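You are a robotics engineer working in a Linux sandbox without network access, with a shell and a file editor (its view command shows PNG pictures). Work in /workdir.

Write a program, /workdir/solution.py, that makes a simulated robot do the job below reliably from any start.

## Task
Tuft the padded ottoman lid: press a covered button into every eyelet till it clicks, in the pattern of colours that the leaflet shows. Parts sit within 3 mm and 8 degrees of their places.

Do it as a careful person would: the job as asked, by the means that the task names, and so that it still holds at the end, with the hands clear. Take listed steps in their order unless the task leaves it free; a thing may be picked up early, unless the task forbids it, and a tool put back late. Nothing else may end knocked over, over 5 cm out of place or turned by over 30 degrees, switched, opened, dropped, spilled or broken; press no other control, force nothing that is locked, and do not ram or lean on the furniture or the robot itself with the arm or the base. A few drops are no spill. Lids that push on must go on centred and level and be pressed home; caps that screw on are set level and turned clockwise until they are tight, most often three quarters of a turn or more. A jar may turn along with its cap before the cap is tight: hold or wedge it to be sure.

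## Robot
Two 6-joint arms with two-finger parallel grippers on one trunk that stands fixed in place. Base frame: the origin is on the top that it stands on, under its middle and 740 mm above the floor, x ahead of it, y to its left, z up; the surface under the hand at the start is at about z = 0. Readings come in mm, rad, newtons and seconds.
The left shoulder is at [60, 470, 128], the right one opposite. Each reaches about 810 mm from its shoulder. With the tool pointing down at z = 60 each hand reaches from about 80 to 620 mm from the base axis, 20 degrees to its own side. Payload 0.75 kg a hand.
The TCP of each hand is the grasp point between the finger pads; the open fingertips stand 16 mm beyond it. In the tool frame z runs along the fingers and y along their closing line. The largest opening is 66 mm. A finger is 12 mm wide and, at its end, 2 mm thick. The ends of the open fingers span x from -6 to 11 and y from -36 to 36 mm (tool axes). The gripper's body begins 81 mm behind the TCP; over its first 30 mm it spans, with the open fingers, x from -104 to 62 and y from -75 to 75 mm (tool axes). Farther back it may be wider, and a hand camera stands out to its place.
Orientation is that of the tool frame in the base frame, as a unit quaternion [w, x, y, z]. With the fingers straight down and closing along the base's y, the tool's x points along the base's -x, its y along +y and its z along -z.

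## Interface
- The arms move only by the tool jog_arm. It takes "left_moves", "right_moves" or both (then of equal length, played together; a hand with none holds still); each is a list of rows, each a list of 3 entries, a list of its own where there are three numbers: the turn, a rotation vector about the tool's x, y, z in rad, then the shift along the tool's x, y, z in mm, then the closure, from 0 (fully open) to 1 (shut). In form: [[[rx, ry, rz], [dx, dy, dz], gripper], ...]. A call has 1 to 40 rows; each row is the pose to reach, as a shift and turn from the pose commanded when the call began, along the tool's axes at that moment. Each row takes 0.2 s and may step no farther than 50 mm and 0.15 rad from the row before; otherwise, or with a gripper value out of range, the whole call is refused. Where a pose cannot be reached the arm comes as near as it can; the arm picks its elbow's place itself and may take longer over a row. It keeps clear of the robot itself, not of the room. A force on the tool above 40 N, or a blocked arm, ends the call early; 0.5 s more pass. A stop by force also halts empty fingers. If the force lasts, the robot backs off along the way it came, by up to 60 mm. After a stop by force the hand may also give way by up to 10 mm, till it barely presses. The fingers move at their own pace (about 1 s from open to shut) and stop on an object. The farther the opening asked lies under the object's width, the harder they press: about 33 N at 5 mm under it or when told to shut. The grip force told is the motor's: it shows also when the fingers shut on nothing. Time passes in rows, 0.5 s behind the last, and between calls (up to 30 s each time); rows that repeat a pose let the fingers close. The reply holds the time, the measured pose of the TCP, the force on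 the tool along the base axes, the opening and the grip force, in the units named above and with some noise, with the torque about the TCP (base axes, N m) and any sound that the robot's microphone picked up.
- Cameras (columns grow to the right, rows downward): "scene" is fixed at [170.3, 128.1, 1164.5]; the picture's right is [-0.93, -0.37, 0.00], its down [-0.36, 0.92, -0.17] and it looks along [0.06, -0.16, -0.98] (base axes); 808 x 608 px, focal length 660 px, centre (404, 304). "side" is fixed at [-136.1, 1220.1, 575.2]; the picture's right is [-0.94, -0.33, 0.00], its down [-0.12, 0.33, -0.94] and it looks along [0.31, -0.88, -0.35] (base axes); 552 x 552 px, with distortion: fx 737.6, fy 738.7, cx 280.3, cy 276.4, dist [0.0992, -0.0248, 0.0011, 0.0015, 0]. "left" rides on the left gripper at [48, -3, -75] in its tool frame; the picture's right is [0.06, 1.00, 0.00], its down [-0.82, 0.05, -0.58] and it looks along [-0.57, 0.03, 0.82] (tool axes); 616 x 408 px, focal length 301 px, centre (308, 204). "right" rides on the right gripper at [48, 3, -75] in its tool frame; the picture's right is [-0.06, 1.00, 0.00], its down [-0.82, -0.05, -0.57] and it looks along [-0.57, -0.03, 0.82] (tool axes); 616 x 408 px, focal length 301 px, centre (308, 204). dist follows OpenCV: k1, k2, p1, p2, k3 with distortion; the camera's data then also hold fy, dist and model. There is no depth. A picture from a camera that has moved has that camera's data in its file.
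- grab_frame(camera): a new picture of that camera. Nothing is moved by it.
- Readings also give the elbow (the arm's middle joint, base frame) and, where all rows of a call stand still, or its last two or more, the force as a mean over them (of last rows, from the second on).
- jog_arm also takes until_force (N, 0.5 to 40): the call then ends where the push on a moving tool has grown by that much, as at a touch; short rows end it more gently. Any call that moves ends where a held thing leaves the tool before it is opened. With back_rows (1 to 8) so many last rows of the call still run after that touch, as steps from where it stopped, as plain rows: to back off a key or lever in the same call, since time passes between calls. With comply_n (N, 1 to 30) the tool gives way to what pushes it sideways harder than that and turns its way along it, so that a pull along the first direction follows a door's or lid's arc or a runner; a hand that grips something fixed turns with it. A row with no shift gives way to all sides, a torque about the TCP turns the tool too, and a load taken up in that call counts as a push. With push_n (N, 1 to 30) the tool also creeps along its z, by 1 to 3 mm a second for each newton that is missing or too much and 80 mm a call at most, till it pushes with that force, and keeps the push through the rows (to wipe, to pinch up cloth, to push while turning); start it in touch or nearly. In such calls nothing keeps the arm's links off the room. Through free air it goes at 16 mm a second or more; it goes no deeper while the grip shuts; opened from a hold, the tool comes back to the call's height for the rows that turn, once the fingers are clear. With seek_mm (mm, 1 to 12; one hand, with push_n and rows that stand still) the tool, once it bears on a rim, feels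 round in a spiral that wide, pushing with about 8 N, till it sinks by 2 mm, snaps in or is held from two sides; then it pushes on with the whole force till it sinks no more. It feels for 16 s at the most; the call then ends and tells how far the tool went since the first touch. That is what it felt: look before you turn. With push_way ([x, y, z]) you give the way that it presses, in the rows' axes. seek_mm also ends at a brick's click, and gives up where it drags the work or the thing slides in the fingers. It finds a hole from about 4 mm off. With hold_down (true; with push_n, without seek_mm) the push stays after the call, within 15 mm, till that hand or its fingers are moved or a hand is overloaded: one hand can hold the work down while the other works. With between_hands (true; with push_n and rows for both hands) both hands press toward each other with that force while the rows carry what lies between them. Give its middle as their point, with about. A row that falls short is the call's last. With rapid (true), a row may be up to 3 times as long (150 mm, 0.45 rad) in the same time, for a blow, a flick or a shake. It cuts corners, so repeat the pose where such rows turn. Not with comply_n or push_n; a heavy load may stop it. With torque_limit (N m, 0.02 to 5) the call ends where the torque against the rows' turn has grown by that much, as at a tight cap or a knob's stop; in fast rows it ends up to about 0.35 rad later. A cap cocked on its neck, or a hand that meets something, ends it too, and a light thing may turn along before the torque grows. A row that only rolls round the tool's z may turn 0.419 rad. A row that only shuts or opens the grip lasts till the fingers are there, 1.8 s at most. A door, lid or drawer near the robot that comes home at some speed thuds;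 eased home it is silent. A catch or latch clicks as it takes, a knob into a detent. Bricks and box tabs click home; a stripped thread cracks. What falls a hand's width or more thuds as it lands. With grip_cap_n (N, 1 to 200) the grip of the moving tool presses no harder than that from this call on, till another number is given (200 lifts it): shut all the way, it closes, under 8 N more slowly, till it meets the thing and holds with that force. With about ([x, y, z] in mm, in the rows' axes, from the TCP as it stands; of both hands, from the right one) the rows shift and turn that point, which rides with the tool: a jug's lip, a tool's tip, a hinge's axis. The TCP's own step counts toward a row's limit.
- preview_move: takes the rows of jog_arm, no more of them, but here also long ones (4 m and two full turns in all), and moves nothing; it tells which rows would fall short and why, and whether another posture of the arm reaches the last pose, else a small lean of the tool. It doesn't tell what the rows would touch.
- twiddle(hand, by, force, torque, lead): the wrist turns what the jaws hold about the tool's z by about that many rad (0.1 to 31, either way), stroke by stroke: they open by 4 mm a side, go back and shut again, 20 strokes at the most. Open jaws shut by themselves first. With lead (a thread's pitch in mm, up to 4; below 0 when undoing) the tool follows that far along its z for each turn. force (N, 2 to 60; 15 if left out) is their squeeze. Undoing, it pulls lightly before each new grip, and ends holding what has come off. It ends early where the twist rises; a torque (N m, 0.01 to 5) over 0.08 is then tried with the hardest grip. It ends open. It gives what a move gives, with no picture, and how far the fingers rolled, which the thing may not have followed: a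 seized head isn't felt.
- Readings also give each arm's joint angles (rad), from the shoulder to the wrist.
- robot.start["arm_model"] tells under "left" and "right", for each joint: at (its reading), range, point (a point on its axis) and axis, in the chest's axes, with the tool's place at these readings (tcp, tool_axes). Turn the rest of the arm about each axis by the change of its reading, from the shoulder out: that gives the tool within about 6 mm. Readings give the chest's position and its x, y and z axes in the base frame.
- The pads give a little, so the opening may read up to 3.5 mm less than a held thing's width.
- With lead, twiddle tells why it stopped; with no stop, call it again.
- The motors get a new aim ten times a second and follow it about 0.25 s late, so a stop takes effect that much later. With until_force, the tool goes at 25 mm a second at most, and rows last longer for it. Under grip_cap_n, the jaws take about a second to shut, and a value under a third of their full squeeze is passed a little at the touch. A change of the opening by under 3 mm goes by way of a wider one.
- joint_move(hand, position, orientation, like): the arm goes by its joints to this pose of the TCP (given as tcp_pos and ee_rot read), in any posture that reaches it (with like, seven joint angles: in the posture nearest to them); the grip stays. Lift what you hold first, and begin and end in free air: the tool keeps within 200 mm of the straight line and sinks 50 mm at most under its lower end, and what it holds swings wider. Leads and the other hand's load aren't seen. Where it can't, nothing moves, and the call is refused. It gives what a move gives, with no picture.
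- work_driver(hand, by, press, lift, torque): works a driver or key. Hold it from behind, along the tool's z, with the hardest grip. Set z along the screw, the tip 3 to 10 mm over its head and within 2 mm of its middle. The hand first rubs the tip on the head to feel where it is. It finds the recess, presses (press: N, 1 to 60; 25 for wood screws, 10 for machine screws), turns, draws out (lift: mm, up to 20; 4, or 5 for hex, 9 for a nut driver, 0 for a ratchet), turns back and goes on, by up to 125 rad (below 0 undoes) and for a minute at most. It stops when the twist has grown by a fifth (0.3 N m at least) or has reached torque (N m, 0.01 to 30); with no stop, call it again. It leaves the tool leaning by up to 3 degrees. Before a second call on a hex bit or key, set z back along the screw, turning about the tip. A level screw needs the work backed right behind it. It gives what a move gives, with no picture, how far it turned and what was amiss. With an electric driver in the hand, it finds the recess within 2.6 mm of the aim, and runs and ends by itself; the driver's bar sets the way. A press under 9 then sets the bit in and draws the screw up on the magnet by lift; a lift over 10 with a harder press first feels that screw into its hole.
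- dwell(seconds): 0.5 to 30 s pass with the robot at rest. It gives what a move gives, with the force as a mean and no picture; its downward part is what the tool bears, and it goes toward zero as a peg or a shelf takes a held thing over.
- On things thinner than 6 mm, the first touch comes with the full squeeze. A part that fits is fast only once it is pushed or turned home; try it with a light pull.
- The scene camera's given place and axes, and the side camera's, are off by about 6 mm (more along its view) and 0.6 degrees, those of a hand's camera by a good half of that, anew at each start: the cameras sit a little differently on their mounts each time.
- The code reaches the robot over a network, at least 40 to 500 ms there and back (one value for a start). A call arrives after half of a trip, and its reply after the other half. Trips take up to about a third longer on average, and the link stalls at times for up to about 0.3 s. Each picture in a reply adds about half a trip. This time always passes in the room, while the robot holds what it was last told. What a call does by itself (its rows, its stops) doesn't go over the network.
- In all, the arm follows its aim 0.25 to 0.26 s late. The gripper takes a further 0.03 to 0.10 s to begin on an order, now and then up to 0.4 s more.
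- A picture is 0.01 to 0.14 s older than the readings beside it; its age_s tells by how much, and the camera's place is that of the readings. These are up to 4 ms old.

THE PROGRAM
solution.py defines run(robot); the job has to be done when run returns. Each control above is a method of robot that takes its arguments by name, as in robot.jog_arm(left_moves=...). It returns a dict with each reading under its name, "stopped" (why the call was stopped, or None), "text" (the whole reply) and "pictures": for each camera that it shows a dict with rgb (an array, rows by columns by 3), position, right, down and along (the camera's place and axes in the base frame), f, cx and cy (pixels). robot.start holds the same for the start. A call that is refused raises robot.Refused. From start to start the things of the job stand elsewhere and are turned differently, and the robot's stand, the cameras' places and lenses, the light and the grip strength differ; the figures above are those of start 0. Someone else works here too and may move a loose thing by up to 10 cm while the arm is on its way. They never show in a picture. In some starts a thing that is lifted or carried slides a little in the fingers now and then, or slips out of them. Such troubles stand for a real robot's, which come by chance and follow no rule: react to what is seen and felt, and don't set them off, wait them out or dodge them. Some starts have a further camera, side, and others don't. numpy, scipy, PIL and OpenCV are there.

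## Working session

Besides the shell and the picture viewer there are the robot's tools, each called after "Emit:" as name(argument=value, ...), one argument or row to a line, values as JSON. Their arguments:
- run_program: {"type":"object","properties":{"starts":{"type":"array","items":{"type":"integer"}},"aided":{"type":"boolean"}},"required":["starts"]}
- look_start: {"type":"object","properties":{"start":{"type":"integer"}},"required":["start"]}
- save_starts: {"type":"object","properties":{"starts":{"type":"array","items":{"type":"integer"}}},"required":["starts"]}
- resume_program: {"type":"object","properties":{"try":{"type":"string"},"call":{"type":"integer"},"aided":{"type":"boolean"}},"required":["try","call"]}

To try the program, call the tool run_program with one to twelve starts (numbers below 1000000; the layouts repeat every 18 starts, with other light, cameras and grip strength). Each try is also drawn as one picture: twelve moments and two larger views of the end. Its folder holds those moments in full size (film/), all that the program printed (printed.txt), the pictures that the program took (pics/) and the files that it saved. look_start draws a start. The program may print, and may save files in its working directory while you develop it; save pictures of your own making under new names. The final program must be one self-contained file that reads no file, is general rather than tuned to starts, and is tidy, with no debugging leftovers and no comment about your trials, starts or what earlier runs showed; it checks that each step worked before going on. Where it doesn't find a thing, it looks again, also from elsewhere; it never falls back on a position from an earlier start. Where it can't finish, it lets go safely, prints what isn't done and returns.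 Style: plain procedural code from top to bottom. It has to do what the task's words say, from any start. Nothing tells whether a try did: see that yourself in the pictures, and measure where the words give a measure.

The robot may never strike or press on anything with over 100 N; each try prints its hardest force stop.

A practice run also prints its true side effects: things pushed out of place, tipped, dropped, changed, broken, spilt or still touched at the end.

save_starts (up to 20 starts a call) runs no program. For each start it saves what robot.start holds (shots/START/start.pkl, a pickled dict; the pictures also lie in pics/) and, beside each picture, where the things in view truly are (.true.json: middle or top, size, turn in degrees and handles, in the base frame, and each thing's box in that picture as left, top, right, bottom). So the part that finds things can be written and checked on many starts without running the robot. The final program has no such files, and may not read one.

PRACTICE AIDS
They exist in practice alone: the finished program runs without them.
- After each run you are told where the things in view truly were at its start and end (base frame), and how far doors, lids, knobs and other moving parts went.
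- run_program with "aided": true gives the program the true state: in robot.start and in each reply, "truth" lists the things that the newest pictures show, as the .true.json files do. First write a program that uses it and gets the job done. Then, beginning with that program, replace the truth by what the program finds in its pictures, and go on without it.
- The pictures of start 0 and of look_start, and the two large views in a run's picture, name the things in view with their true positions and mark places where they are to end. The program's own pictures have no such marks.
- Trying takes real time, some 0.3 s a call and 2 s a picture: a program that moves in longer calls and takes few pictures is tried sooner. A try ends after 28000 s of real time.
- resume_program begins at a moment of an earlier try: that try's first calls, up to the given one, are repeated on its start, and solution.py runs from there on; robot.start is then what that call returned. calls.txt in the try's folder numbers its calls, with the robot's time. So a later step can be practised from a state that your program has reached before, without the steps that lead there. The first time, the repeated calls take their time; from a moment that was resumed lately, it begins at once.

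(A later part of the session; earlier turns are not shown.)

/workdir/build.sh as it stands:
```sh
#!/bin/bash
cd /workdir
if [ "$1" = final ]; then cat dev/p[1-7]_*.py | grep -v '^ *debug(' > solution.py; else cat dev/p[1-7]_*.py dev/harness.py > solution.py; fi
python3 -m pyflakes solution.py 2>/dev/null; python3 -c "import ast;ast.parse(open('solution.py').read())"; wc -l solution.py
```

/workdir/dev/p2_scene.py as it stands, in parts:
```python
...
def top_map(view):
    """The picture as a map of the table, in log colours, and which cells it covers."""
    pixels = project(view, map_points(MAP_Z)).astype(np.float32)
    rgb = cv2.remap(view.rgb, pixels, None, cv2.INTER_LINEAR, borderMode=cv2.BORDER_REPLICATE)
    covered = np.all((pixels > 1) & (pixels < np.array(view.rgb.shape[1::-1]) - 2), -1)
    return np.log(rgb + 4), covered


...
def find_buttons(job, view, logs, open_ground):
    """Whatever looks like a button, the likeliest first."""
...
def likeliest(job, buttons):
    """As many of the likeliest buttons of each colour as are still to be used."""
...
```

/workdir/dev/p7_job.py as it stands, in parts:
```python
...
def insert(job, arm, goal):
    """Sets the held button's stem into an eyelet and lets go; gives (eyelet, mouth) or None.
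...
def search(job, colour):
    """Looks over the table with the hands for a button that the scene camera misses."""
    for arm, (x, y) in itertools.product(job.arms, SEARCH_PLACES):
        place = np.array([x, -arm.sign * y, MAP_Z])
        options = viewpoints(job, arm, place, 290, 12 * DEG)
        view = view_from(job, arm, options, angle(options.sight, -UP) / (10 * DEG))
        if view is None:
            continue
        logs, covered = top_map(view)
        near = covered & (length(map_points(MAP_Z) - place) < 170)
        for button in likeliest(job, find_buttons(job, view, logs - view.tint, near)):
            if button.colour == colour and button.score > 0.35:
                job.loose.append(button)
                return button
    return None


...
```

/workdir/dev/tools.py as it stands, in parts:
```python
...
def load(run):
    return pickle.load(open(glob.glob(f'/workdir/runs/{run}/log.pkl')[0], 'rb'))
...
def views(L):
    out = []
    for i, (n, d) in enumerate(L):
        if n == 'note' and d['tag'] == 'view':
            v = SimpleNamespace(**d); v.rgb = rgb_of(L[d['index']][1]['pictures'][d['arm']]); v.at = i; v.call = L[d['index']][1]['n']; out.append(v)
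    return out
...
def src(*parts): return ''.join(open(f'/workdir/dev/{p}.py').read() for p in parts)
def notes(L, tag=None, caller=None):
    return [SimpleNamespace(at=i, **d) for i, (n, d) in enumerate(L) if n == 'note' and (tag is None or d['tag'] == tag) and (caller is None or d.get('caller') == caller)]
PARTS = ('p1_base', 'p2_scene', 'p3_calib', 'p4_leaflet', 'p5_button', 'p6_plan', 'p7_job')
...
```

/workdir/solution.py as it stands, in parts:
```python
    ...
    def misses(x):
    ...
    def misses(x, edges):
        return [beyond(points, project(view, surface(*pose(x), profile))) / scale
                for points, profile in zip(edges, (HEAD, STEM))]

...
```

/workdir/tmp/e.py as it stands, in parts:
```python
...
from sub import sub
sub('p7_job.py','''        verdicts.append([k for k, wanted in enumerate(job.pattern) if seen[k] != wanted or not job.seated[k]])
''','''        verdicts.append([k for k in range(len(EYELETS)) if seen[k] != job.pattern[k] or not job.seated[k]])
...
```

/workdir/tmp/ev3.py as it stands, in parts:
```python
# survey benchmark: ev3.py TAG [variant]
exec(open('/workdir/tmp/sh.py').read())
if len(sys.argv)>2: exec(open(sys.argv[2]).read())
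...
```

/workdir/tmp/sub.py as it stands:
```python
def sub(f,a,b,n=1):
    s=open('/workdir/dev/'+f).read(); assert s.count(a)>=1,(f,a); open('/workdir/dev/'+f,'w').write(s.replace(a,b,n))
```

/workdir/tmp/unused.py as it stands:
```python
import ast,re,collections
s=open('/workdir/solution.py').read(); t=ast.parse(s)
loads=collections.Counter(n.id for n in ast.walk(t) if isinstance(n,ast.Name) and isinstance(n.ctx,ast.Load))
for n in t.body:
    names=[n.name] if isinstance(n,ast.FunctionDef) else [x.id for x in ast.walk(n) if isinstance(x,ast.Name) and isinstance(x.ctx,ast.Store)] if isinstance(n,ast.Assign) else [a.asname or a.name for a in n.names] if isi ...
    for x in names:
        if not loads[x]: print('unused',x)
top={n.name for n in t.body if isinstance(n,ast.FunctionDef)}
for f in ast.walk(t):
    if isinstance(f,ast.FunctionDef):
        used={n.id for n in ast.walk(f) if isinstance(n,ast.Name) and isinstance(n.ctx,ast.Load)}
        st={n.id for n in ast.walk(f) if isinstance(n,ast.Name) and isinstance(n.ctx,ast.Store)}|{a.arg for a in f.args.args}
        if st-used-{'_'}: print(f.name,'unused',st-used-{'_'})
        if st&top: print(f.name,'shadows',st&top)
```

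```bash
cd /workdir && export OMP_NUM_THREADS=1 OPENBLAS_NUM_THREADS=1 && grep -h "work_on" runs/026_start3047/trace.txt | tail -9; grep -h -A1 "search" runs/0{17,18,19,26}_*/trace.txt | grep -v '^--' | head -40
cat > tmp/s13.py <<'E'
import sys; sys.path.insert(0,'/workdir/dev')
from tools import *
exec(src(*PARTS))
L=load('026_start3047')
S=notes(L,'survey')
for v in views(L):
    if v.caller!='view_from': continue
    # which were in search: radius 290
    s=[x for x in S if x.at<v.at]
    if not s or v.call<385: continue
    job=s[-1].job
    logs,cov=top_map(v)
    bs=likeliest(job,find_buttons(job,v,logs-v.tint,cov))
    print(v.call,v.arm,v.place,[(b.colour,b.centre.round(),round(float(b.score),2)) for b in bs])
E
python3 tmp/s13.py | cut -c1-200
```

```text
 324  746 ---- work_on white [ 390. -424.   22.] score 1.18 loose 4 seated 9
 348  795 ---- work_on white [564. 270.  22.] score 1.16 loose 2 seated 10
 373  852 ---- work_on white [514. 296.  22.] score 1.06 loose 2 seated 11
 399  909 ---- work_on white [434.  -11.5  57. ] score 0.75 loose 1 seated 12
 413  950 ---- work_on white [395.2 -27.2  57. ] score 0.68 loose 1 seated 12
 423  977 ---- work_on white [  8. -88.  22.] score 0.21 loose 1 seated 12
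 437 1022 ---- work_on white [433.8 -15.   57. ] score 0.43 loose 1 seated 12
 449 1057 ---- work_on white [395.3 -27.2  57. ] score 0.37 loose 1 seated 12
 467 1105 ---- work_on white [306. 420.  22.] score 1.25 loose 1 seated 12
 274  621 search [ 238. -434.   22.]
 274  621 ---- work_on blue [ 238. -434.   22.] score 0.89 loose 6 seated 6
 451  980 search [  92. -274.   22.]
 451  980 ---- work_on white [  92. -274.   22.] score 1.12 loose 1 seated 12
 104  250 search [192. 362.  22.]
 104  250 ---- work_on red [192. 362.  22.] score 0.84 loose 10 seated 2
 250  591 search [166. 248.  22.]
 250  591 ---- work_on blue [166. 248.  22.] score 0.91 loose 6 seated 6
 399  909 search [434.  -11.5  57. ]
 399  909 ---- work_on white [434.  -11.5  57. ] score 0.75 loose 1 seated 12
 413  950 search [395.2 -27.2  57. ]
 413  950 ---- work_on white [395.2 -27.2  57. ] score 0.68 loose 1 seated 12
 437 1022 search [433.8 -15.   57. ]
 437 1022 ---- work_on white [433.8 -15.   57. ] score 0.43 loose 1 seated 12
 449 1057 search [395.3 -27.2  57. ]
 449 1057 ---- work_on white [395.3 -27.2  57. ] score 0.37 loose 1 seated 12
 467 1105 search [306. 420.  22.]
 467 1105 ---- work_on white [306. 420.  22.] score 1.25 loose 1 seated 12
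399 left [347.48 107.72 309.42] [('white', array([434., -11.,  57.]), 0.75)]
403 left [436.56 -10.86 229.49] [('white', array([530., 212.,  22.]), 0.5)]
406 left [371.16  64.77 230.2 ] [('white', array([ 558., -246.,   22.]), 0.52)]
413 left [346.13 108.48 309.45] [('white', array([ 391., -280.,   28.]), 0.86)]
416 left [398.35 -26.96 229.25] [('white', array([624., 100.,  22.]), 0.39)]
419 left [346.45  40.93 237.34] [('white', array([712., -54.,  22.]), 1.41)]
427 right [   5.45 -105.46  195.76] [('white', array([  52., -200.,   22.]), 0.29)]
430 right [  22.25 -215.63  175.34] [('white', array([282., 248.,  22.]), 0.68)]
437 left [345.56 108.13 309.79] [('white', array([434., -15.,  57.]), 0.43)]
440 left [340.47  19.12 228.11] [('white', array([710., 126.,  22.]), 0.53)]
443 left [436.83 -14.18 227.93] [('white', array([540.,  34.,  22.]), 0.53)]
449 left [346.79 108.52 309.9 ] [('white', array([ 391., -280.,   28.]), 0.75)]
452 left [303.96  13.97 228.52] [('white', array([710., 112.,  22.]), 1.22)]
454 left [399.23 -27.65 230.2 ] [('white', array([377., 252.,  28.]), 0.43)]
460 left [346.52 108.38 310.6 ] [('white', array([ 391., -280.,   28.]), 0.56)]
463 left [180.82  83.6  312.28] [('white', array([312., 414.,  22.]), 1.13)]
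465 left [160.54 289.4  311.82] [('white', array([385.,  17.,  57.]), 0.47)]
467 left [354.58 328.86 311.6 ] [('white', array([306., 420.,  22.]), 1.25)]
469 left [306.48 417.24 197.67] [('white', array([306., 420.,  22.]), 1.42)]
```

```bash
cd /workdir && export OMP_NUM_THREADS=1 OPENBLAS_NUM_THREADS=1 && python3 - <<'E'
import sys; sys.path.insert(0,'/workdir/tmp')
from sub import sub
sub('p7_job.py','''    """Looks over the table with the hands for a button that the scene camera misses."""
    for arm''','''    """Looks over the table with the hands for a button that the scene camera misses; or None."""
    found = []
    for arm''')
sub('p7_job.py','''        for button in likeliest(job, find_buttons(job, view, logs - view.tint, near)):
            if button.colour == colour and button.score > 0.35:
                job.loose.append(button)
                return button
    return None
''','''        buttons = likeliest(job, find_buttons(job, view, logs - view.tint, near))
        found += [b for b in buttons if b.colour == colour and b.score > 0.35]
        if any(b.score > 0.8 for b in found):
            break
    if not found:
        return None
    job.loose.append(max(found, key=lambda b: b.score))
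    return job.loose[-1]
''')
E
./build.sh final && python3 tmp/unused.py; awk 'length>108' solution.py; grep -n "debug\|open(\|pickle\|truth" solution.py; cp solution.py bak/solution_final2.py; rm -rf bak/dev_i; cp -r dev bak/dev_i
```

```text
1727 solution.py
unused run
```

Emit:
run_program(
  starts=[4000,4001,4002,4003,4004,4005,4006,4007,4008,4009,4010,4011],
)

```text
start 4000: the program ran to its end; ended at 738 s after 371 calls; force stops 0; side effects: none; picture: runs/027_start4000/film.png
truly, at the start (base frame, mm): padded ottoman lid middle [359.0, -6.0, 25.0], turned -92.0 degrees; covered button middle [209.0, 417.0, 15.0], turned 140.0 degrees; covered button middle [123.0, -142.0, 15.0], turned 4.0 degrees; covered button middle [359.0, 395.0, 15.0], turned 122.0 degrees; covered button middle [465.0, 399.0, 15.0], turned -123.0 degrees; covered button middle [347.0, -431.0, 15.0], turned 124.0 degrees; covered button middle [272.0, 402.0, 15.0], turned 27.0 degrees; covered button middle [117.0, 270.0, 15.0], turned -145.0 degrees; covered button middle [190.0, -170.0, 15.0], turned 135.0 degrees; covered button middle [136.0, -218.0, 15.0], turned -126.0 degrees; covered button middle [125.0, 85.0, 15.0], turned 22.0 degrees; covered button middle [292.0, -445.0, 15.0], turned -49.0 degrees; covered button middle [185.0, 27.0, 15.0], turned -170.0 degrees; covered button middle [530.0, 259.0, 15.0], turned 98.0 degrees; button block middle [345.0, -305.0, 11.0], turned -90.0 degrees; button block middle [345.0, 305.0, 11.0], turned -90.0 degrees
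truly, at the end (base frame, mm): padded ottoman lid middle [359.0, -6.0, 25.0], turned -92.0 degrees; covered button middle [359.0, -6.0, 39.0], turned -146.0 degrees; covered button middle [356.0, -86.0, 39.0], turned 31.0 degrees; covered button middle [364.0, 154.0, 39.0], turned 108.0 degrees; covered button middle [423.0, 112.0, 39.0], turned 180.0 degrees; covered button middle [354.0, -166.0, 39.0], turned -152.0 degrees; covered button middle [303.0, 116.0, 39.0], turned -17.0 degrees; covered button middle [362.0, 74.0, 39.0], turned -142.0 degrees; covered button middle [418.0, -48.0, 39.0], turned 150.0 degrees; covered button middle [298.0, -44.0, 39.0], turned -160.0 degrees; covered button middle [300.0, 36.0, 39.0], turned -2.0 degrees; covered button middle [420.0, 32.0, 39.0], turned -19.0 degrees; covered button middle [415.0, -128.0, 39.0], turned 156.0 degrees; covered button middle [295.0, -124.0, 39.0], turned 21.0 degrees; painted drawer middle [290.0, 700.0, 85.0], turned -90.0 degrees; corner block middle [160.0, -700.0, 18.0], turned 180.0 degrees
Done: every button has clicked into its eyelet.

start 4001: the program ran to its end; ended at 947 s after 439 calls; force stops 0; side effects: none; picture: runs/027_start4001/film.png
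truly, at the start (base frame, mm): padded ottoman lid middle [345.0, 0.0, 25.0], turned -90.0 degrees; covered button middle [191.0, 368.0, 15.0], turned -106.0 degrees; covered button middle [393.0, -416.0, 15.0], turned 11.0 degrees; covered button middle [373.0, 398.0, 15.0], turned 159.0 degrees; covered button middle [561.0, 277.0, 15.0], turned -39.0 degrees; covered button middle [283.0, -405.0, 15.0], turned 145.0 degrees; covered button middle [399.0, 242.0, 15.0], turned -85.0 degrees; covered button middle [510.0, 301.0, 15.0], turned 21.0 degrees; covered button middle [99.0, -173.0, 15.0], turned 82.0 degrees; covered button middle [182.0, -277.0, 15.0], turned 30.0 degrees; covered button middle [166.0, 250.0, 15.0], turned -174.0 degrees; covered button middle [110.0, -80.0, 15.0], turned 67.0 degrees; covered button middle [303.0, 420.0, 15.0], turned 28.0 degrees; button block middle [345.0, 305.0, 11.0], turned -90.0 degrees; button block middle [345.0, -305.0, 11.0], turned -90.0 degrees; leaflet middle [604.0, 7.0, 133.0], turned -92.0 degrees
truly, at the end (base frame, mm): padded ottoman lid middle [345.0, 0.0, 25.0], turned -90.0 degrees; covered button middle [345.0, 0.0, 39.0], turned -158.0 degrees; covered button middle [405.0, -120.0, 39.0], turned 30.0 degrees; covered button middle [345.0, 160.0, 39.0], turned -111.0 degrees; covered button middle [345.0, -80.0, 39.0], turned -81.0 degrees; covered button middle [345.0, -160.0, 39.0], turned 155.0 degrees; covered button middle [405.0, 120.0, 39.0], turned -79.0 degrees; covered button middle [345.0, 80.0, 39.0], turned -19.0 degrees; covered button middle [405.0, -40.0, 39.0], turned 116.0 degrees; covered button middle [285.0, -40.0, 39.0], turned 64.0 degrees; covered button middle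 [405.0, 40.0, 39.0], turned 173.0 degrees; covered button middle [285.0, 40.0, 39.0], turned 57.0 degrees; covered button middle [285.0, -120.0, 39.0], turned 98.0 degrees; covered button middle [285.0, 120.0, 39.0], turned -38.0 degrees; painted drawer middle [290.0, 700.0, 85.0], turned -90.0 degrees; corner block middle [160.0, -700.0, 18.0], turned 180.0 degrees
Done: every button has clicked into its eyelet.

start 4002: the program ran to its end; ended at 950 s after 403 calls; force stops 0; side effects: none; picture: runs/027_start4002/film.png
truly, at the start (base frame, mm): padded ottoman lid middle [372.0, -4.0, 25.0], turned -87.0 degrees; covered button middle [157.0, 316.0, 15.0], turned -8.0 degrees; covered button middle [136.0, -199.0, 15.0], turned -102.0 degrees; covered button middle [192.0, 206.0, 15.0], turned 18.0 degrees; covered button middle [355.0, 374.0, 13.0], turned -180.0 degrees; covered button middle [183.0, 2.0, 15.0], turned -151.0 degrees; covered button middle [484.0, 259.0, 15.0], turned 94.0 degrees; covered button middle [568.0, 294.0, 15.0], turned -164.0 degrees; covered button middle [483.0, -346.0, 15.0], turned 100.0 degrees; covered button middle [161.0, -309.0, 15.0], turned -12.0 degrees; covered button middle [192.0, 103.0, 15.0], turned -84.0 degrees; covered button middle [496.0, -263.0, 15.0], turned -100.0 degrees; covered button middle [295.0, -475.0, 15.0], turned -127.0 degrees; covered button middle [194.0, 390.0, 15.0], turned 52.0 degrees; button block middle [345.0, -305.0, 11.0], turned -90.0 degrees; button block middle [328.0, 297.0, 11.0], turned -88.0 degrees
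truly, at the end (base frame, mm): padded ottoman lid middle [372.0, -4.0, 25.0], turned -87.0 degrees; covered button middle [372.0, -4.0, 39.0], turned -75.0 degrees; covered button middle [438.0, -121.0, 39.0], turned -113.0 degrees; covered button middle [364.0, 156.0, 39.0], turned 23.0 degrees; covered button middle [376.0, -84.0, 39.0], turned 60.0 degrees; covered button middle [380.0, -164.0, 39.0], turned 179.0 degrees; covered button middle [426.0, 119.0, 39.0], turned 69.0 degrees; covered button middle [368.0, 76.0, 39.0], turned 168.0 degrees; covered button middle [310.0, 33.0, 39.0], turned 155.0 degrees; covered button middle [314.0, -47.0, 39.0], turned -65.0 degrees; covered button middle [430.0, 39.0, 39.0], turned -95.0 degrees; covered button middle [434.0, -41.0, 39.0], turned -71.0 degrees; covered button middle [318.0, -127.0, 39.0], turned -52.0 degrees; covered button middle [306.0, 113.0, 39.0], turned -72.0 degrees; painted drawer middle [290.0, 700.0, 85.0], turned -90.0 degrees; corner block middle [160.0, -700.0, 18.0], turned 180.0 degrees
Done: every button has clicked into its eyelet.

start 4003: the program ran to its end; ended at 849 s after 402 calls; force stops 0; side effects: none; picture: runs/027_start4003/film.png
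truly, at the start (base frame, mm): padded ottoman lid middle [347.0, -2.0, 25.0], turned -90.0 degrees; covered button middle [447.0, 239.0, 15.0], turned -93.0 degrees; covered button middle [298.0, -252.0, 21.0], turned 11.0 degrees; covered button middle [432.0, 430.0, 15.0], turned -158.0 degrees; covered button middle [598.0, 283.0, 15.0], turned 54.0 degrees; covered button middle [211.0, -413.0, 15.0], turned -85.0 degrees; covered button middle [152.0, 358.0, 15.0], turned 35.0 degrees; covered button middle [126.0, 236.0, 15.0], turned -62.0 degrees; covered button middle [534.0, -290.0, 13.0], turned -98.0 degrees; covered button middle [186.0, -343.0, 15.0], turned -104.0 degrees; covered button middle [474.0, 379.0, 15.0], turned 101.0 degrees; covered button middle [479.0, -389.0, 15.0], turned -20.0 degrees; covered button middle [149.0, -59.0, 15.0], turned 143.0 degrees; covered button middle [208.0, 353.0, 15.0], turned 146.0 degrees; button block middle [345.0, 305.0, 11.0], turned -90.0 degrees; leaflet middle [611.0, 5.0, 133.0], turned -96.0 degrees
truly, at the end (base frame, mm): padded ottoman lid middle [347.0, -2.0, 25.0], turned -90.0 degrees; covered button middle [347.0, -2.0, 39.0], turned -103.0 degrees; covered button middle [407.0, -122.0, 39.0], turned -1.0 degrees; covered button middle [347.0, 158.0, 39.0], turned 141.0 degrees; covered button middle [287.0, -122.0, 39.0], turned 22.0 degrees; covered button middle [347.0, -162.0, 39.0], turned 20.0 degrees; covered button middle [347.0, 78.0, 39.0], turned 139.0 degrees; covered button middle [347.0, -82.0, 39.0], turned -76.0 degrees; covered button middle [407.0, 38.0, 39.0], turned 149.0 degrees; covered button middle [287.0, -42.0, 39.0], turned -158.0 degrees; covered button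 middle [287.0, 38.0, 39.0], turned 45.0 degrees; covered button middle [407.0, -42.0, 39.0], turned 10.0 degrees; covered button middle [407.0, 118.0, 39.0], turned -180.0 degrees; covered button middle [287.0, 118.0, 39.0], turned -166.0 degrees; painted drawer middle [290.0, 700.0, 85.0], turned -90.0 degrees; corner block middle [160.0, -700.0, 18.0], turned 180.0 degrees
Done: every button has clicked into its eyelet.

start 4004: the program ran to its end; ended at 791 s after 394 calls; force stops 0; side effects: none; picture: runs/027_start4004/film.png
truly, at the start (base frame, mm): padded ottoman lid middle [349.0, 12.0, 25.0], turned -91.0 degrees; covered button middle [299.0, 426.0, 15.0], turned 171.0 degrees; covered button middle [200.0, -397.0, 15.0], turned 128.0 degrees; covered button middle [243.0, 412.0, 15.0], turned -172.0 degrees; covered button middle [116.0, 259.0, 15.0], turned -175.0 degrees; covered button middle [363.0, -403.0, 15.0], turned 132.0 degrees; covered button middle [496.0, 378.0, 15.0], turned -80.0 degrees; covered button middle [512.0, 296.0, 15.0], turned 93.0 degrees; covered button middle [146.0, -299.0, 15.0], turned -70.0 degrees; covered button middle [485.0, -237.0, 15.0], turned -82.0 degrees; covered button middle [419.0, 421.0, 15.0], turned 143.0 degrees; covered button middle [271.0, -426.0, 13.0], turned 2.0 degrees; covered button middle [530.0, -356.0, 15.0], turned -86.0 degrees; covered button middle [144.0, 198.0, 15.0], turned -10.0 degrees; button block middle [345.0, 305.0, 11.0], turned -90.0 degrees; button block middle [345.0, -305.0, 11.0], turned -90.0 degrees
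truly, at the end (base frame, mm): padded ottoman lid middle [349.0, 12.0, 25.0], turned -91.0 degrees; covered button middle [353.0, 172.0, 39.0], turned 119.0 degrees; covered button middle [287.0, -107.0, 39.0], turned -134.0 degrees; covered button middle [349.0, 12.0, 39.0], turned 115.0 degrees; covered button middle [351.0, 92.0, 39.0], turned -132.0 degrees; covered button middle [346.0, -148.0, 39.0], turned -173.0 degrees; covered button middle [348.0, -68.0, 39.0], turned -120.0 degrees; covered button middle [412.0, 131.0, 39.0], turned 77.0 degrees; covered button middle [409.0, -29.0, 39.0], turned -29.0 degrees; covered button middle [289.0, -27.0, 39.0], turned -64.0 degrees; covered button middle [410.0, 51.0, 39.0], turned 117.0 degrees; covered button middle [290.0, 53.0, 39.0], turned -35.0 degrees; covered button middle [407.0, -109.0, 39.0], turned -56.0 degrees; covered button middle [292.0, 133.0, 39.0], turned -27.0 degrees; painted drawer middle [290.0, 700.0, 85.0], turned -90.0 degrees; corner block middle [160.0, -700.0, 18.0], turned 180.0 degrees
Done: every button has clicked into its eyelet.

start 4005: the program ran to its end; ended at 802 s after 381 calls; force stops 0; side effects: none; picture: runs/027_start4005/film.png
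truly, at the start (base frame, mm): padded ottoman lid middle [278.0, -27.0, 25.0], turned 91.0 degrees; covered button middle [328.0, 222.0, 15.0], turned -112.0 degrees; covered button middle [96.0, -272.0, 15.0], turned 130.0 degrees; covered button middle [481.0, 392.0, 15.0], turned 37.0 degrees; covered button middle [495.0, 325.0, 15.0], turned -43.0 degrees; covered button middle [451.0, -52.0, 15.0], turned -114.0 degrees; covered button middle [187.0, 268.0, 15.0], turned 55.0 degrees; covered button middle [158.0, 377.0, 15.0], turned -24.0 degrees; covered button middle [243.0, -433.0, 15.0], turned -31.0 degrees; covered button middle [467.0, -171.0, 15.0], turned -38.0 degrees; covered button middle [443.0, 182.0, 15.0], turned -138.0 degrees; covered button middle [409.0, -390.0, 15.0], turned 100.0 degrees; covered button middle [317.0, -333.0, 21.0], turned -147.0 degrees; covered button middle [610.0, 164.0, 15.0], turned 117.0 degrees; button block middle [345.0, -305.0, 11.0], turned -90.0 degrees; button block middle [345.0, 305.0, 11.0], turned -90.0 degrees
truly, at the end (base frame, mm): padded ottoman lid middle [278.0, -27.0, 25.0], turned 91.0 degrees; covered button middle [278.0, -27.0, 39.0], turned -113.0 degrees; covered button middle [279.0, -107.0, 39.0], turned 128.0 degrees; covered button middle [276.0, 133.0, 39.0], turned -6.0 degrees; covered button middle [337.0, 94.0, 39.0], turned -72.0 degrees; covered button middle [280.0, -187.0, 39.0], turned -120.0 degrees; covered button middle [277.0, 53.0, 39.0], turned 53.0 degrees; covered button middle [217.0, 92.0, 39.0], turned 9.0 degrees; covered button middle [218.0, 12.0, 39.0], turned -32.0 degrees; covered button middle [339.0, -66.0, 39.0], turned -22.0 degrees; covered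 button middle [338.0, 14.0, 39.0], turned -147.0 degrees; covered button middle [219.0, -68.0, 39.0], turned 142.0 degrees; covered button middle [340.0, -146.0, 39.0], turned -101.0 degrees; covered button middle [220.0, -148.0, 39.0], turned 74.0 degrees; painted drawer middle [290.0, 700.0, 85.0], turned -90.0 degrees; corner block middle [160.0, -700.0, 18.0], turned -180.0 degrees
Done: every button has clicked into its eyelet.

start 4006: the program ran to its end; ended at 1163 s after 443 calls; force stops 0; side effects: none; picture: runs/027_start4006/film.png
truly, at the start (base frame, mm): padded ottoman lid middle [345.0, 0.0, 25.0], turned -90.0 degrees; covered button middle [176.0, 98.0, 15.0], turned 54.0 degrees; covered button middle [181.0, -52.0, 15.0], turned -52.0 degrees; covered button middle [567.0, 317.0, 15.0], turned 53.0 degrees; covered button middle [233.0, 322.0, 20.0], turned -176.0 degrees; covered button middle [458.0, -421.0, 15.0], turned -165.0 degrees; covered button middle [168.0, 188.0, 15.0], turned -132.0 degrees; covered button middle [409.0, 245.0, 10.0], turned -4.0 degrees; covered button middle [491.0, -136.0, 15.0], turned -168.0 degrees; covered button middle [104.0, -60.0, 15.0], turned -10.0 degrees; covered button middle [456.0, 391.0, 15.0], turned -42.0 degrees; covered button middle [390.0, -410.0, 15.0], turned -179.0 degrees; covered button middle [130.0, -335.0, 21.0], turned 30.0 degrees; covered button middle [361.0, 435.0, 10.0], turned -145.0 degrees; button block middle [345.0, 305.0, 11.0], turned -90.0 degrees; leaflet middle [624.0, 10.0, 133.0], turned -91.0 degrees
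truly, at the end (base frame, mm): padded ottoman lid middle [345.0, 1.0, 25.0], turned -90.0 degrees; covered button middle [345.0, 161.0, 39.0], turned 72.0 degrees; covered button middle [345.0, 81.0, 39.0], turned -29.0 degrees; covered button middle [345.0, 1.0, 39.0], turned -1.0 degrees; covered button middle [285.0, 121.0, 39.0], turned 163.0 degrees; covered button middle [345.0, -159.0, 39.0], turned -117.0 degrees; covered button middle [405.0, 121.0, 39.0], turned -115.0 degrees; covered button middle [285.0, -119.0, 39.0], turned -85.0 degrees; covered button middle [405.0, -39.0, 39.0], turned -174.0 degrees; covered button middle [285.0, -39.0, 39.0], turned -37.0 degrees; covered button middle [405.0, 41.0, 39.0], turned -114.0 degrees; covered button middle [285.0, 41.0, 39.0], turned -156.0 degrees; covered button middle [405.0, -119.0, 39.0], turned -101.0 degrees; covered button middle [345.0, -79.0, 39.0], turned -109.0 degrees; painted drawer middle [290.0, 700.0, 85.0], turned -90.0 degrees; corner block middle [160.0, -700.0, 18.0], turned -180.0 degrees
Done: every button has clicked into its eyelet.

start 4007: the program ran to its end; ended at 799 s after 369 calls; force stops 0; side effects: none; picture: runs/027_start4007/film.png
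truly, at the start (base frame, mm): padded ottoman lid middle [343.0, -77.0, 25.0], turned -91.0 degrees; covered button middle [614.0, 163.0, 15.0], turned 94.0 degrees; covered button middle [495.0, -445.0, 15.0], turned 43.0 degrees; covered button middle [354.0, 329.0, 15.0], turned -5.0 degrees; covered button middle [118.0, -34.0, 15.0], turned -22.0 degrees; covered button middle [350.0, -501.0, 15.0], turned 68.0 degrees; covered button middle [502.0, 232.0, 15.0], turned 96.0 degrees; covered button middle [518.0, 143.0, 15.0], turned -27.0 degrees; covered button middle [84.0, -325.0, 15.0], turned -163.0 degrees; covered button middle [207.0, -331.0, 15.0], turned -91.0 degrees; covered button middle [108.0, 199.0, 15.0], turned -92.0 degrees; covered button middle [217.0, -514.0, 15.0], turned -59.0 degrees; covered button middle [282.0, -504.0, 15.0], turned -120.0 degrees; covered button middle [217.0, 309.0, 15.0], turned 141.0 degrees; button block middle [345.0, -405.0, 11.0], turned -90.0 degrees; button block middle [345.0, 205.0, 11.0], turned -90.0 degrees
truly, at the end (base frame, mm): padded ottoman lid middle [343.0, -77.0, 25.0], turned -91.0 degrees; covered button middle [343.0, -77.0, 39.0], turned 65.0 degrees; covered button middle [400.0, -199.0, 39.0], turned 90.0 degrees; covered button middle [347.0, 83.0, 39.0], turned -71.0 degrees; covered button middle [341.0, -157.0, 39.0], turned -67.0 degrees; covered button middle [339.0, -237.0, 39.0], turned 143.0 degrees; covered button middle [406.0, 41.0, 39.0], turned 75.0 degrees; covered button middle [345.0, 3.0, 39.0], turned -47.0 degrees; covered button middle [282.0, -116.0, 39.0], turned -114.0 degrees; covered button middle [402.0, -119.0, 39.0], turned -62.0 degrees; covered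 button middle [284.0, -36.0, 39.0], turned -45.0 degrees; covered button middle [404.0, -39.0, 39.0], turned 111.0 degrees; covered button middle [280.0, -196.0, 39.0], turned -45.0 degrees; covered button middle [286.0, 44.0, 39.0], turned 141.0 degrees; painted drawer middle [295.0, 597.0, 85.0], turned -87.0 degrees; corner block middle [160.0, -800.0, 18.0], turned 180.0 degrees
Done: every button has clicked into its eyelet.

start 4008: the program ran to its end; ended at 854 s after 416 calls; force stops 0; side effects: none; picture: runs/027_start4008/film.png
truly, at the start (base frame, mm): padded ottoman lid middle [327.0, -4.0, 25.0], turned -91.0 degrees; covered button middle [414.0, 425.0, 15.0], turned 140.0 degrees; covered button middle [145.0, -265.0, 15.0], turned 46.0 degrees; covered button middle [614.0, 298.0, 15.0], turned 132.0 degrees; covered button middle [360.0, 225.0, 13.0], turned 13.0 degrees; covered button middle [116.0, -146.0, 15.0], turned 34.0 degrees; covered button middle [350.0, 401.0, 15.0], turned 35.0 degrees; covered button middle [170.0, 333.0, 15.0], turned 14.0 degrees; covered button middle [213.0, -344.0, 13.0], turned 89.0 degrees; covered button middle [450.0, -412.0, 15.0], turned 117.0 degrees; covered button middle [221.0, 433.0, 15.0], turned 12.0 degrees; covered button middle [438.0, -251.0, 21.0], turned -47.0 degrees; covered button middle [126.0, -89.0, 15.0], turned -139.0 degrees; covered button middle [516.0, 223.0, 15.0], turned 1.0 degrees; button block middle [350.0, 298.0, 11.0], turned -90.0 degrees; leaflet middle [600.0, -102.0, 133.0], turned -85.0 degrees
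truly, at the end (base frame, mm): padded ottoman lid middle [327.0, -3.0, 25.0], turned -91.0 degrees; covered button middle [329.0, 157.0, 39.0], turned 85.0 degrees; covered button middle [266.0, -123.0, 39.0], turned 32.0 degrees; covered button middle [327.0, -3.0, 39.0], turned 81.0 degrees; covered button middle [326.0, -83.0, 39.0], turned -31.0 degrees; covered button middle [326.0, -163.0, 39.0], turned -17.0 degrees; covered button middle [268.0, 117.0, 39.0], turned -23.0 degrees; covered button middle [328.0, 77.0, 39.0], turned -60.0 degrees; covered button middle [388.0, 36.0, 39.0], turned -17.0 degrees; covered button middle [267.0, -43.0, 39.0], turned 158.0 degrees; covered button middle [268.0, 37.0, 39.0], turned 42.0 degrees; covered button middle [387.0, -44.0, 39.0], turned -48.0 degrees; covered button middle [386.0, -124.0, 39.0], turned 177.0 degrees; covered button middle [388.0, 116.0, 39.0], turned -22.0 degrees; painted drawer middle [290.0, 700.0, 85.0], turned -90.0 degrees; corner block middle [160.0, -700.0, 18.0], turned -180.0 degrees
Done: every button has clicked into its eyelet.

start 4009: the program ran to its end; ended at 1136 s after 504 calls; force stops 0; side effects: none; picture: runs/027_start4009/film.png
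truly, at the start (base frame, mm): padded ottoman lid middle [338.0, 47.0, 25.0], turned -90.0 degrees; covered button middle [137.0, 140.0, 15.0], turned 108.0 degrees; covered button middle [136.0, -323.0, 15.0], turned -158.0 degrees; covered button middle [101.0, 212.0, 15.0], turned -35.0 degrees; covered button middle [196.0, 402.0, 15.0], turned 180.0 degrees; covered button middle [454.0, -232.0, 15.0], turned 72.0 degrees; covered button middle [556.0, 377.0, 15.0], turned 32.0 degrees; covered button middle [533.0, 396.0, 15.0], turned -82.0 degrees; covered button middle [491.0, -143.0, 15.0], turned 171.0 degrees; covered button middle [432.0, -417.0, 15.0], turned 119.0 degrees; covered button middle [401.0, 450.0, 15.0], turned 115.0 degrees; covered button middle [136.0, -13.0, 15.0], turned -104.0 degrees; covered button middle [517.0, -238.0, 15.0], turned -74.0 degrees; covered button middle [524.0, 316.0, 13.0], turned 130.0 degrees; button block middle [296.0, -244.0, 11.0], turned -94.0 degrees; button block middle [346.0, 329.0, 11.0], turned -87.0 degrees
truly, at the end (base frame, mm): padded ottoman lid middle [338.0, 47.0, 25.0], turned -90.0 degrees; covered button middle [338.0, 47.0, 39.0], turned 81.0 degrees; covered button middle [278.0, -73.0, 39.0], turned 129.0 degrees; covered button middle [338.0, 207.0, 39.0], turned -18.0 degrees; covered button middle [278.0, 167.0, 39.0], turned -132.0 degrees; covered button middle [338.0, -113.0, 39.0], turned -4.0 degrees; covered button middle [338.0, 127.0, 39.0], turned -133.0 degrees; covered button middle [398.0, 167.0, 39.0], turned -100.0 degrees; covered button middle [398.0, 87.0, 39.0], turned 168.0 degrees; covered button middle [278.0, 87.0, 39.0], turned 162.0 degrees; covered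 button middle [398.0, 7.0, 39.0], turned -106.0 degrees; covered button middle [278.0, 7.0, 39.0], turned -120.0 degrees; covered button middle [338.0, -33.0, 39.0], turned -49.0 degrees; covered button middle [398.0, -73.0, 39.0], turned 158.0 degrees; painted drawer middle [290.0, 750.0, 85.0], turned -90.0 degrees; corner block middle [160.0, -735.0, 18.0], turned 0.0 degrees
Done: every button has clicked into its eyelet.

start 4010: the program ran to its end; ended at 922 s after 420 calls; force stops 0; side effects: none; picture: runs/027_start4010/film.png
truly, at the start (base frame, mm): padded ottoman lid middle [362.0, -63.0, 25.0], turned 88.0 degrees; covered button middle [143.0, 41.0, 15.0], turned -84.0 degrees; covered button middle [497.0, -387.0, 15.0], turned -13.0 degrees; covered button middle [417.0, 397.0, 15.0], turned -103.0 degrees; covered button middle [52.0, 108.0, 15.0], turned 3.0 degrees; covered button middle [187.0, -345.0, 15.0], turned 158.0 degrees; covered button middle [455.0, 333.0, 15.0], turned 117.0 degrees; covered button middle [114.0, 287.0, 15.0], turned -164.0 degrees; covered button middle [125.0, -316.0, 15.0], turned -124.0 degrees; covered button middle [148.0, -102.0, 15.0], turned -39.0 degrees; covered button middle [225.0, 355.0, 15.0], turned 99.0 degrees; covered button middle [170.0, -250.0, 15.0], turned -125.0 degrees; covered button middle [158.0, -47.0, 15.0], turned 32.0 degrees; covered button middle [176.0, 245.0, 15.0], turned 92.0 degrees; button block middle [345.0, 255.0, 11.0], turned -90.0 degrees; button block middle [345.0, -355.0, 11.0], turned -90.0 degrees
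truly, at the end (base frame, mm): padded ottoman lid middle [362.0, -63.0, 25.0], turned 88.0 degrees; covered button middle [362.0, -63.0, 39.0], turned -120.0 degrees; covered button middle [418.0, -185.0, 39.0], turned 16.0 degrees; covered button middle [368.0, 97.0, 39.0], turned -169.0 degrees; covered button middle [298.0, -181.0, 39.0], turned -74.0 degrees; covered button middle [356.0, -223.0, 39.0], turned -2.0 degrees; covered button middle [306.0, 59.0, 39.0], turned 98.0 degrees; covered button middle [426.0, 55.0, 39.0], turned -83.0 degrees; covered button middle [420.0, -105.0, 39.0], turned -64.0 degrees; covered button middle [303.0, -21.0, 39.0], turned -25.0 degrees; covered button middle [423.0, -25.0, 39.0], turned 52.0 degrees; covered button middle [301.0, -101.0, 39.0], turned -157.0 degrees; covered button middle [359.0, -143.0, 39.0], turned -8.0 degrees; covered button middle [365.0, 17.0, 39.0], turned 110.0 degrees; painted drawer middle [292.0, 649.0, 85.0], turned -89.0 degrees; corner block middle [160.0, -750.0, 18.0], turned 180.0 degrees
Done: every button has clicked into its eyelet.

start 4011: the program ran to its end; ended at 752 s after 371 calls; force stops 0; side effects: none; picture: runs/027_start4011/film.png
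truly, at the start (base frame, mm): padded ottoman lid middle [353.0, -12.0, 25.0], turned -92.0 degrees; covered button middle [128.0, 189.0, 15.0], turned 153.0 degrees; covered button middle [301.0, -434.0, 15.0], turned 27.0 degrees; covered button middle [594.0, 287.0, 15.0], turned -73.0 degrees; covered button middle [490.0, 294.0, 15.0], turned -142.0 degrees; covered button middle [237.0, -358.0, 21.0], turned 50.0 degrees; covered button middle [497.0, 385.0, 15.0], turned -113.0 degrees; covered button middle [434.0, 407.0, 15.0], turned -106.0 degrees; covered button middle [112.0, -85.0, 15.0], turned -120.0 degrees; covered button middle [508.0, -323.0, 15.0], turned -134.0 degrees; covered button middle [117.0, 310.0, 15.0], turned 23.0 degrees; covered button middle [167.0, -264.0, 15.0], turned -136.0 degrees; covered button middle [405.0, -421.0, 15.0], turned 55.0 degrees; covered button middle [272.0, 392.0, 15.0], turned -150.0 degrees; button block middle [345.0, -305.0, 11.0], turned -90.0 degrees; button block middle [345.0, 305.0, 11.0], turned -90.0 degrees
truly, at the end (base frame, mm): padded ottoman lid middle [353.0, -12.0, 25.0], turned -92.0 degrees; covered button middle [359.0, 148.0, 39.0], turned -158.0 degrees; covered button middle [289.0, -130.0, 39.0], turned 99.0 degrees; covered button middle [353.0, -12.0, 39.0], turned -116.0 degrees; covered button middle [418.0, 106.0, 39.0], turned -168.0 degrees; covered button middle [347.0, -172.0, 39.0], turned 44.0 degrees; covered button middle [356.0, 68.0, 39.0], turned -165.0 degrees; covered button middle [298.0, 110.0, 39.0], turned -166.0 degrees; covered button middle [295.0, 30.0, 39.0], turned -86.0 degrees; covered button middle [412.0, -54.0, 39.0], turned -89.0 degrees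; covered button middle [415.0, 26.0, 39.0], turned 112.0 degrees; covered button middle [292.0, -50.0, 39.0], turned -123.0 degrees; covered button middle [409.0, -134.0, 39.0], turned 102.0 degrees; covered button middle [350.0, -92.0, 39.0], turned -166.0 degrees; painted drawer middle [290.0, 700.0, 85.0], turned -90.0 degrees; corner block middle [160.0, -700.0, 18.0], turned 180.0 degrees
Done: every button has clicked into its eyelet.
```

```bash
cd /workdir && ls runs/027_start4006 runs/027_start4006/film && head -5 runs/027_start4006/calls.txt | cut -c1-260 && for d in runs/027_*; do echo $d $(wc -l < $d/calls.txt) snap $(grep -c snap $d/calls.txt) thud $(grep -c -i thud $d/calls.txt) stop $(grep -c -i "stop" $d/calls.txt); done; cat runs/027_*/calls.txt | sed -E 's/[-0-9.]+//g' | cut -c1-110 | sort | uniq -c | sort -rn | head -20
```

```text
runs/027_start4006:
calls.txt
film
film.png
pics
printed.txt
solution.py

runs/027_start4006/film:
00_0s.png
01_54s.png
02_111s.png
03_174s.png
04_266s.png
05_383s.png
06_591s.png
07_704s.png
08_835s.png
09_949s.png
10_1079s.png
11_1163s.png
1 4.8 s jog_arm
2 6.0 s joint_move
3 11.7 s jog_arm
4 12.9 s joint_move
5 13.5 s grab_frame
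runs/027_start4000 371 snap 0 thud 0 stop 0
runs/027_start4001 439 snap 0 thud 0 stop 0
runs/027_start4002 403 snap 0 thud 0 stop 0
runs/027_start4003 402 snap 0 thud 0 stop 0
runs/027_start4004 394 snap 0 thud 0 stop 0
runs/027_start4005 381 snap 0 thud 0 stop 0
runs/027_start4006 443 snap 0 thud 0 stop 0
runs/027_start4007 369 snap 0 thud 0 stop 0
runs/027_start4008 416 snap 0 thud 0 stop 0
runs/027_start4009 504 snap 0 thud 0 stop 0
runs/027_start4010 420 snap 0 thud 0 stop 0
runs/027_start4011 371 snap 0 thud 0 stop 0
   3397   s jog_arm
   1265   s grab_frame
    251   s joint_move
```

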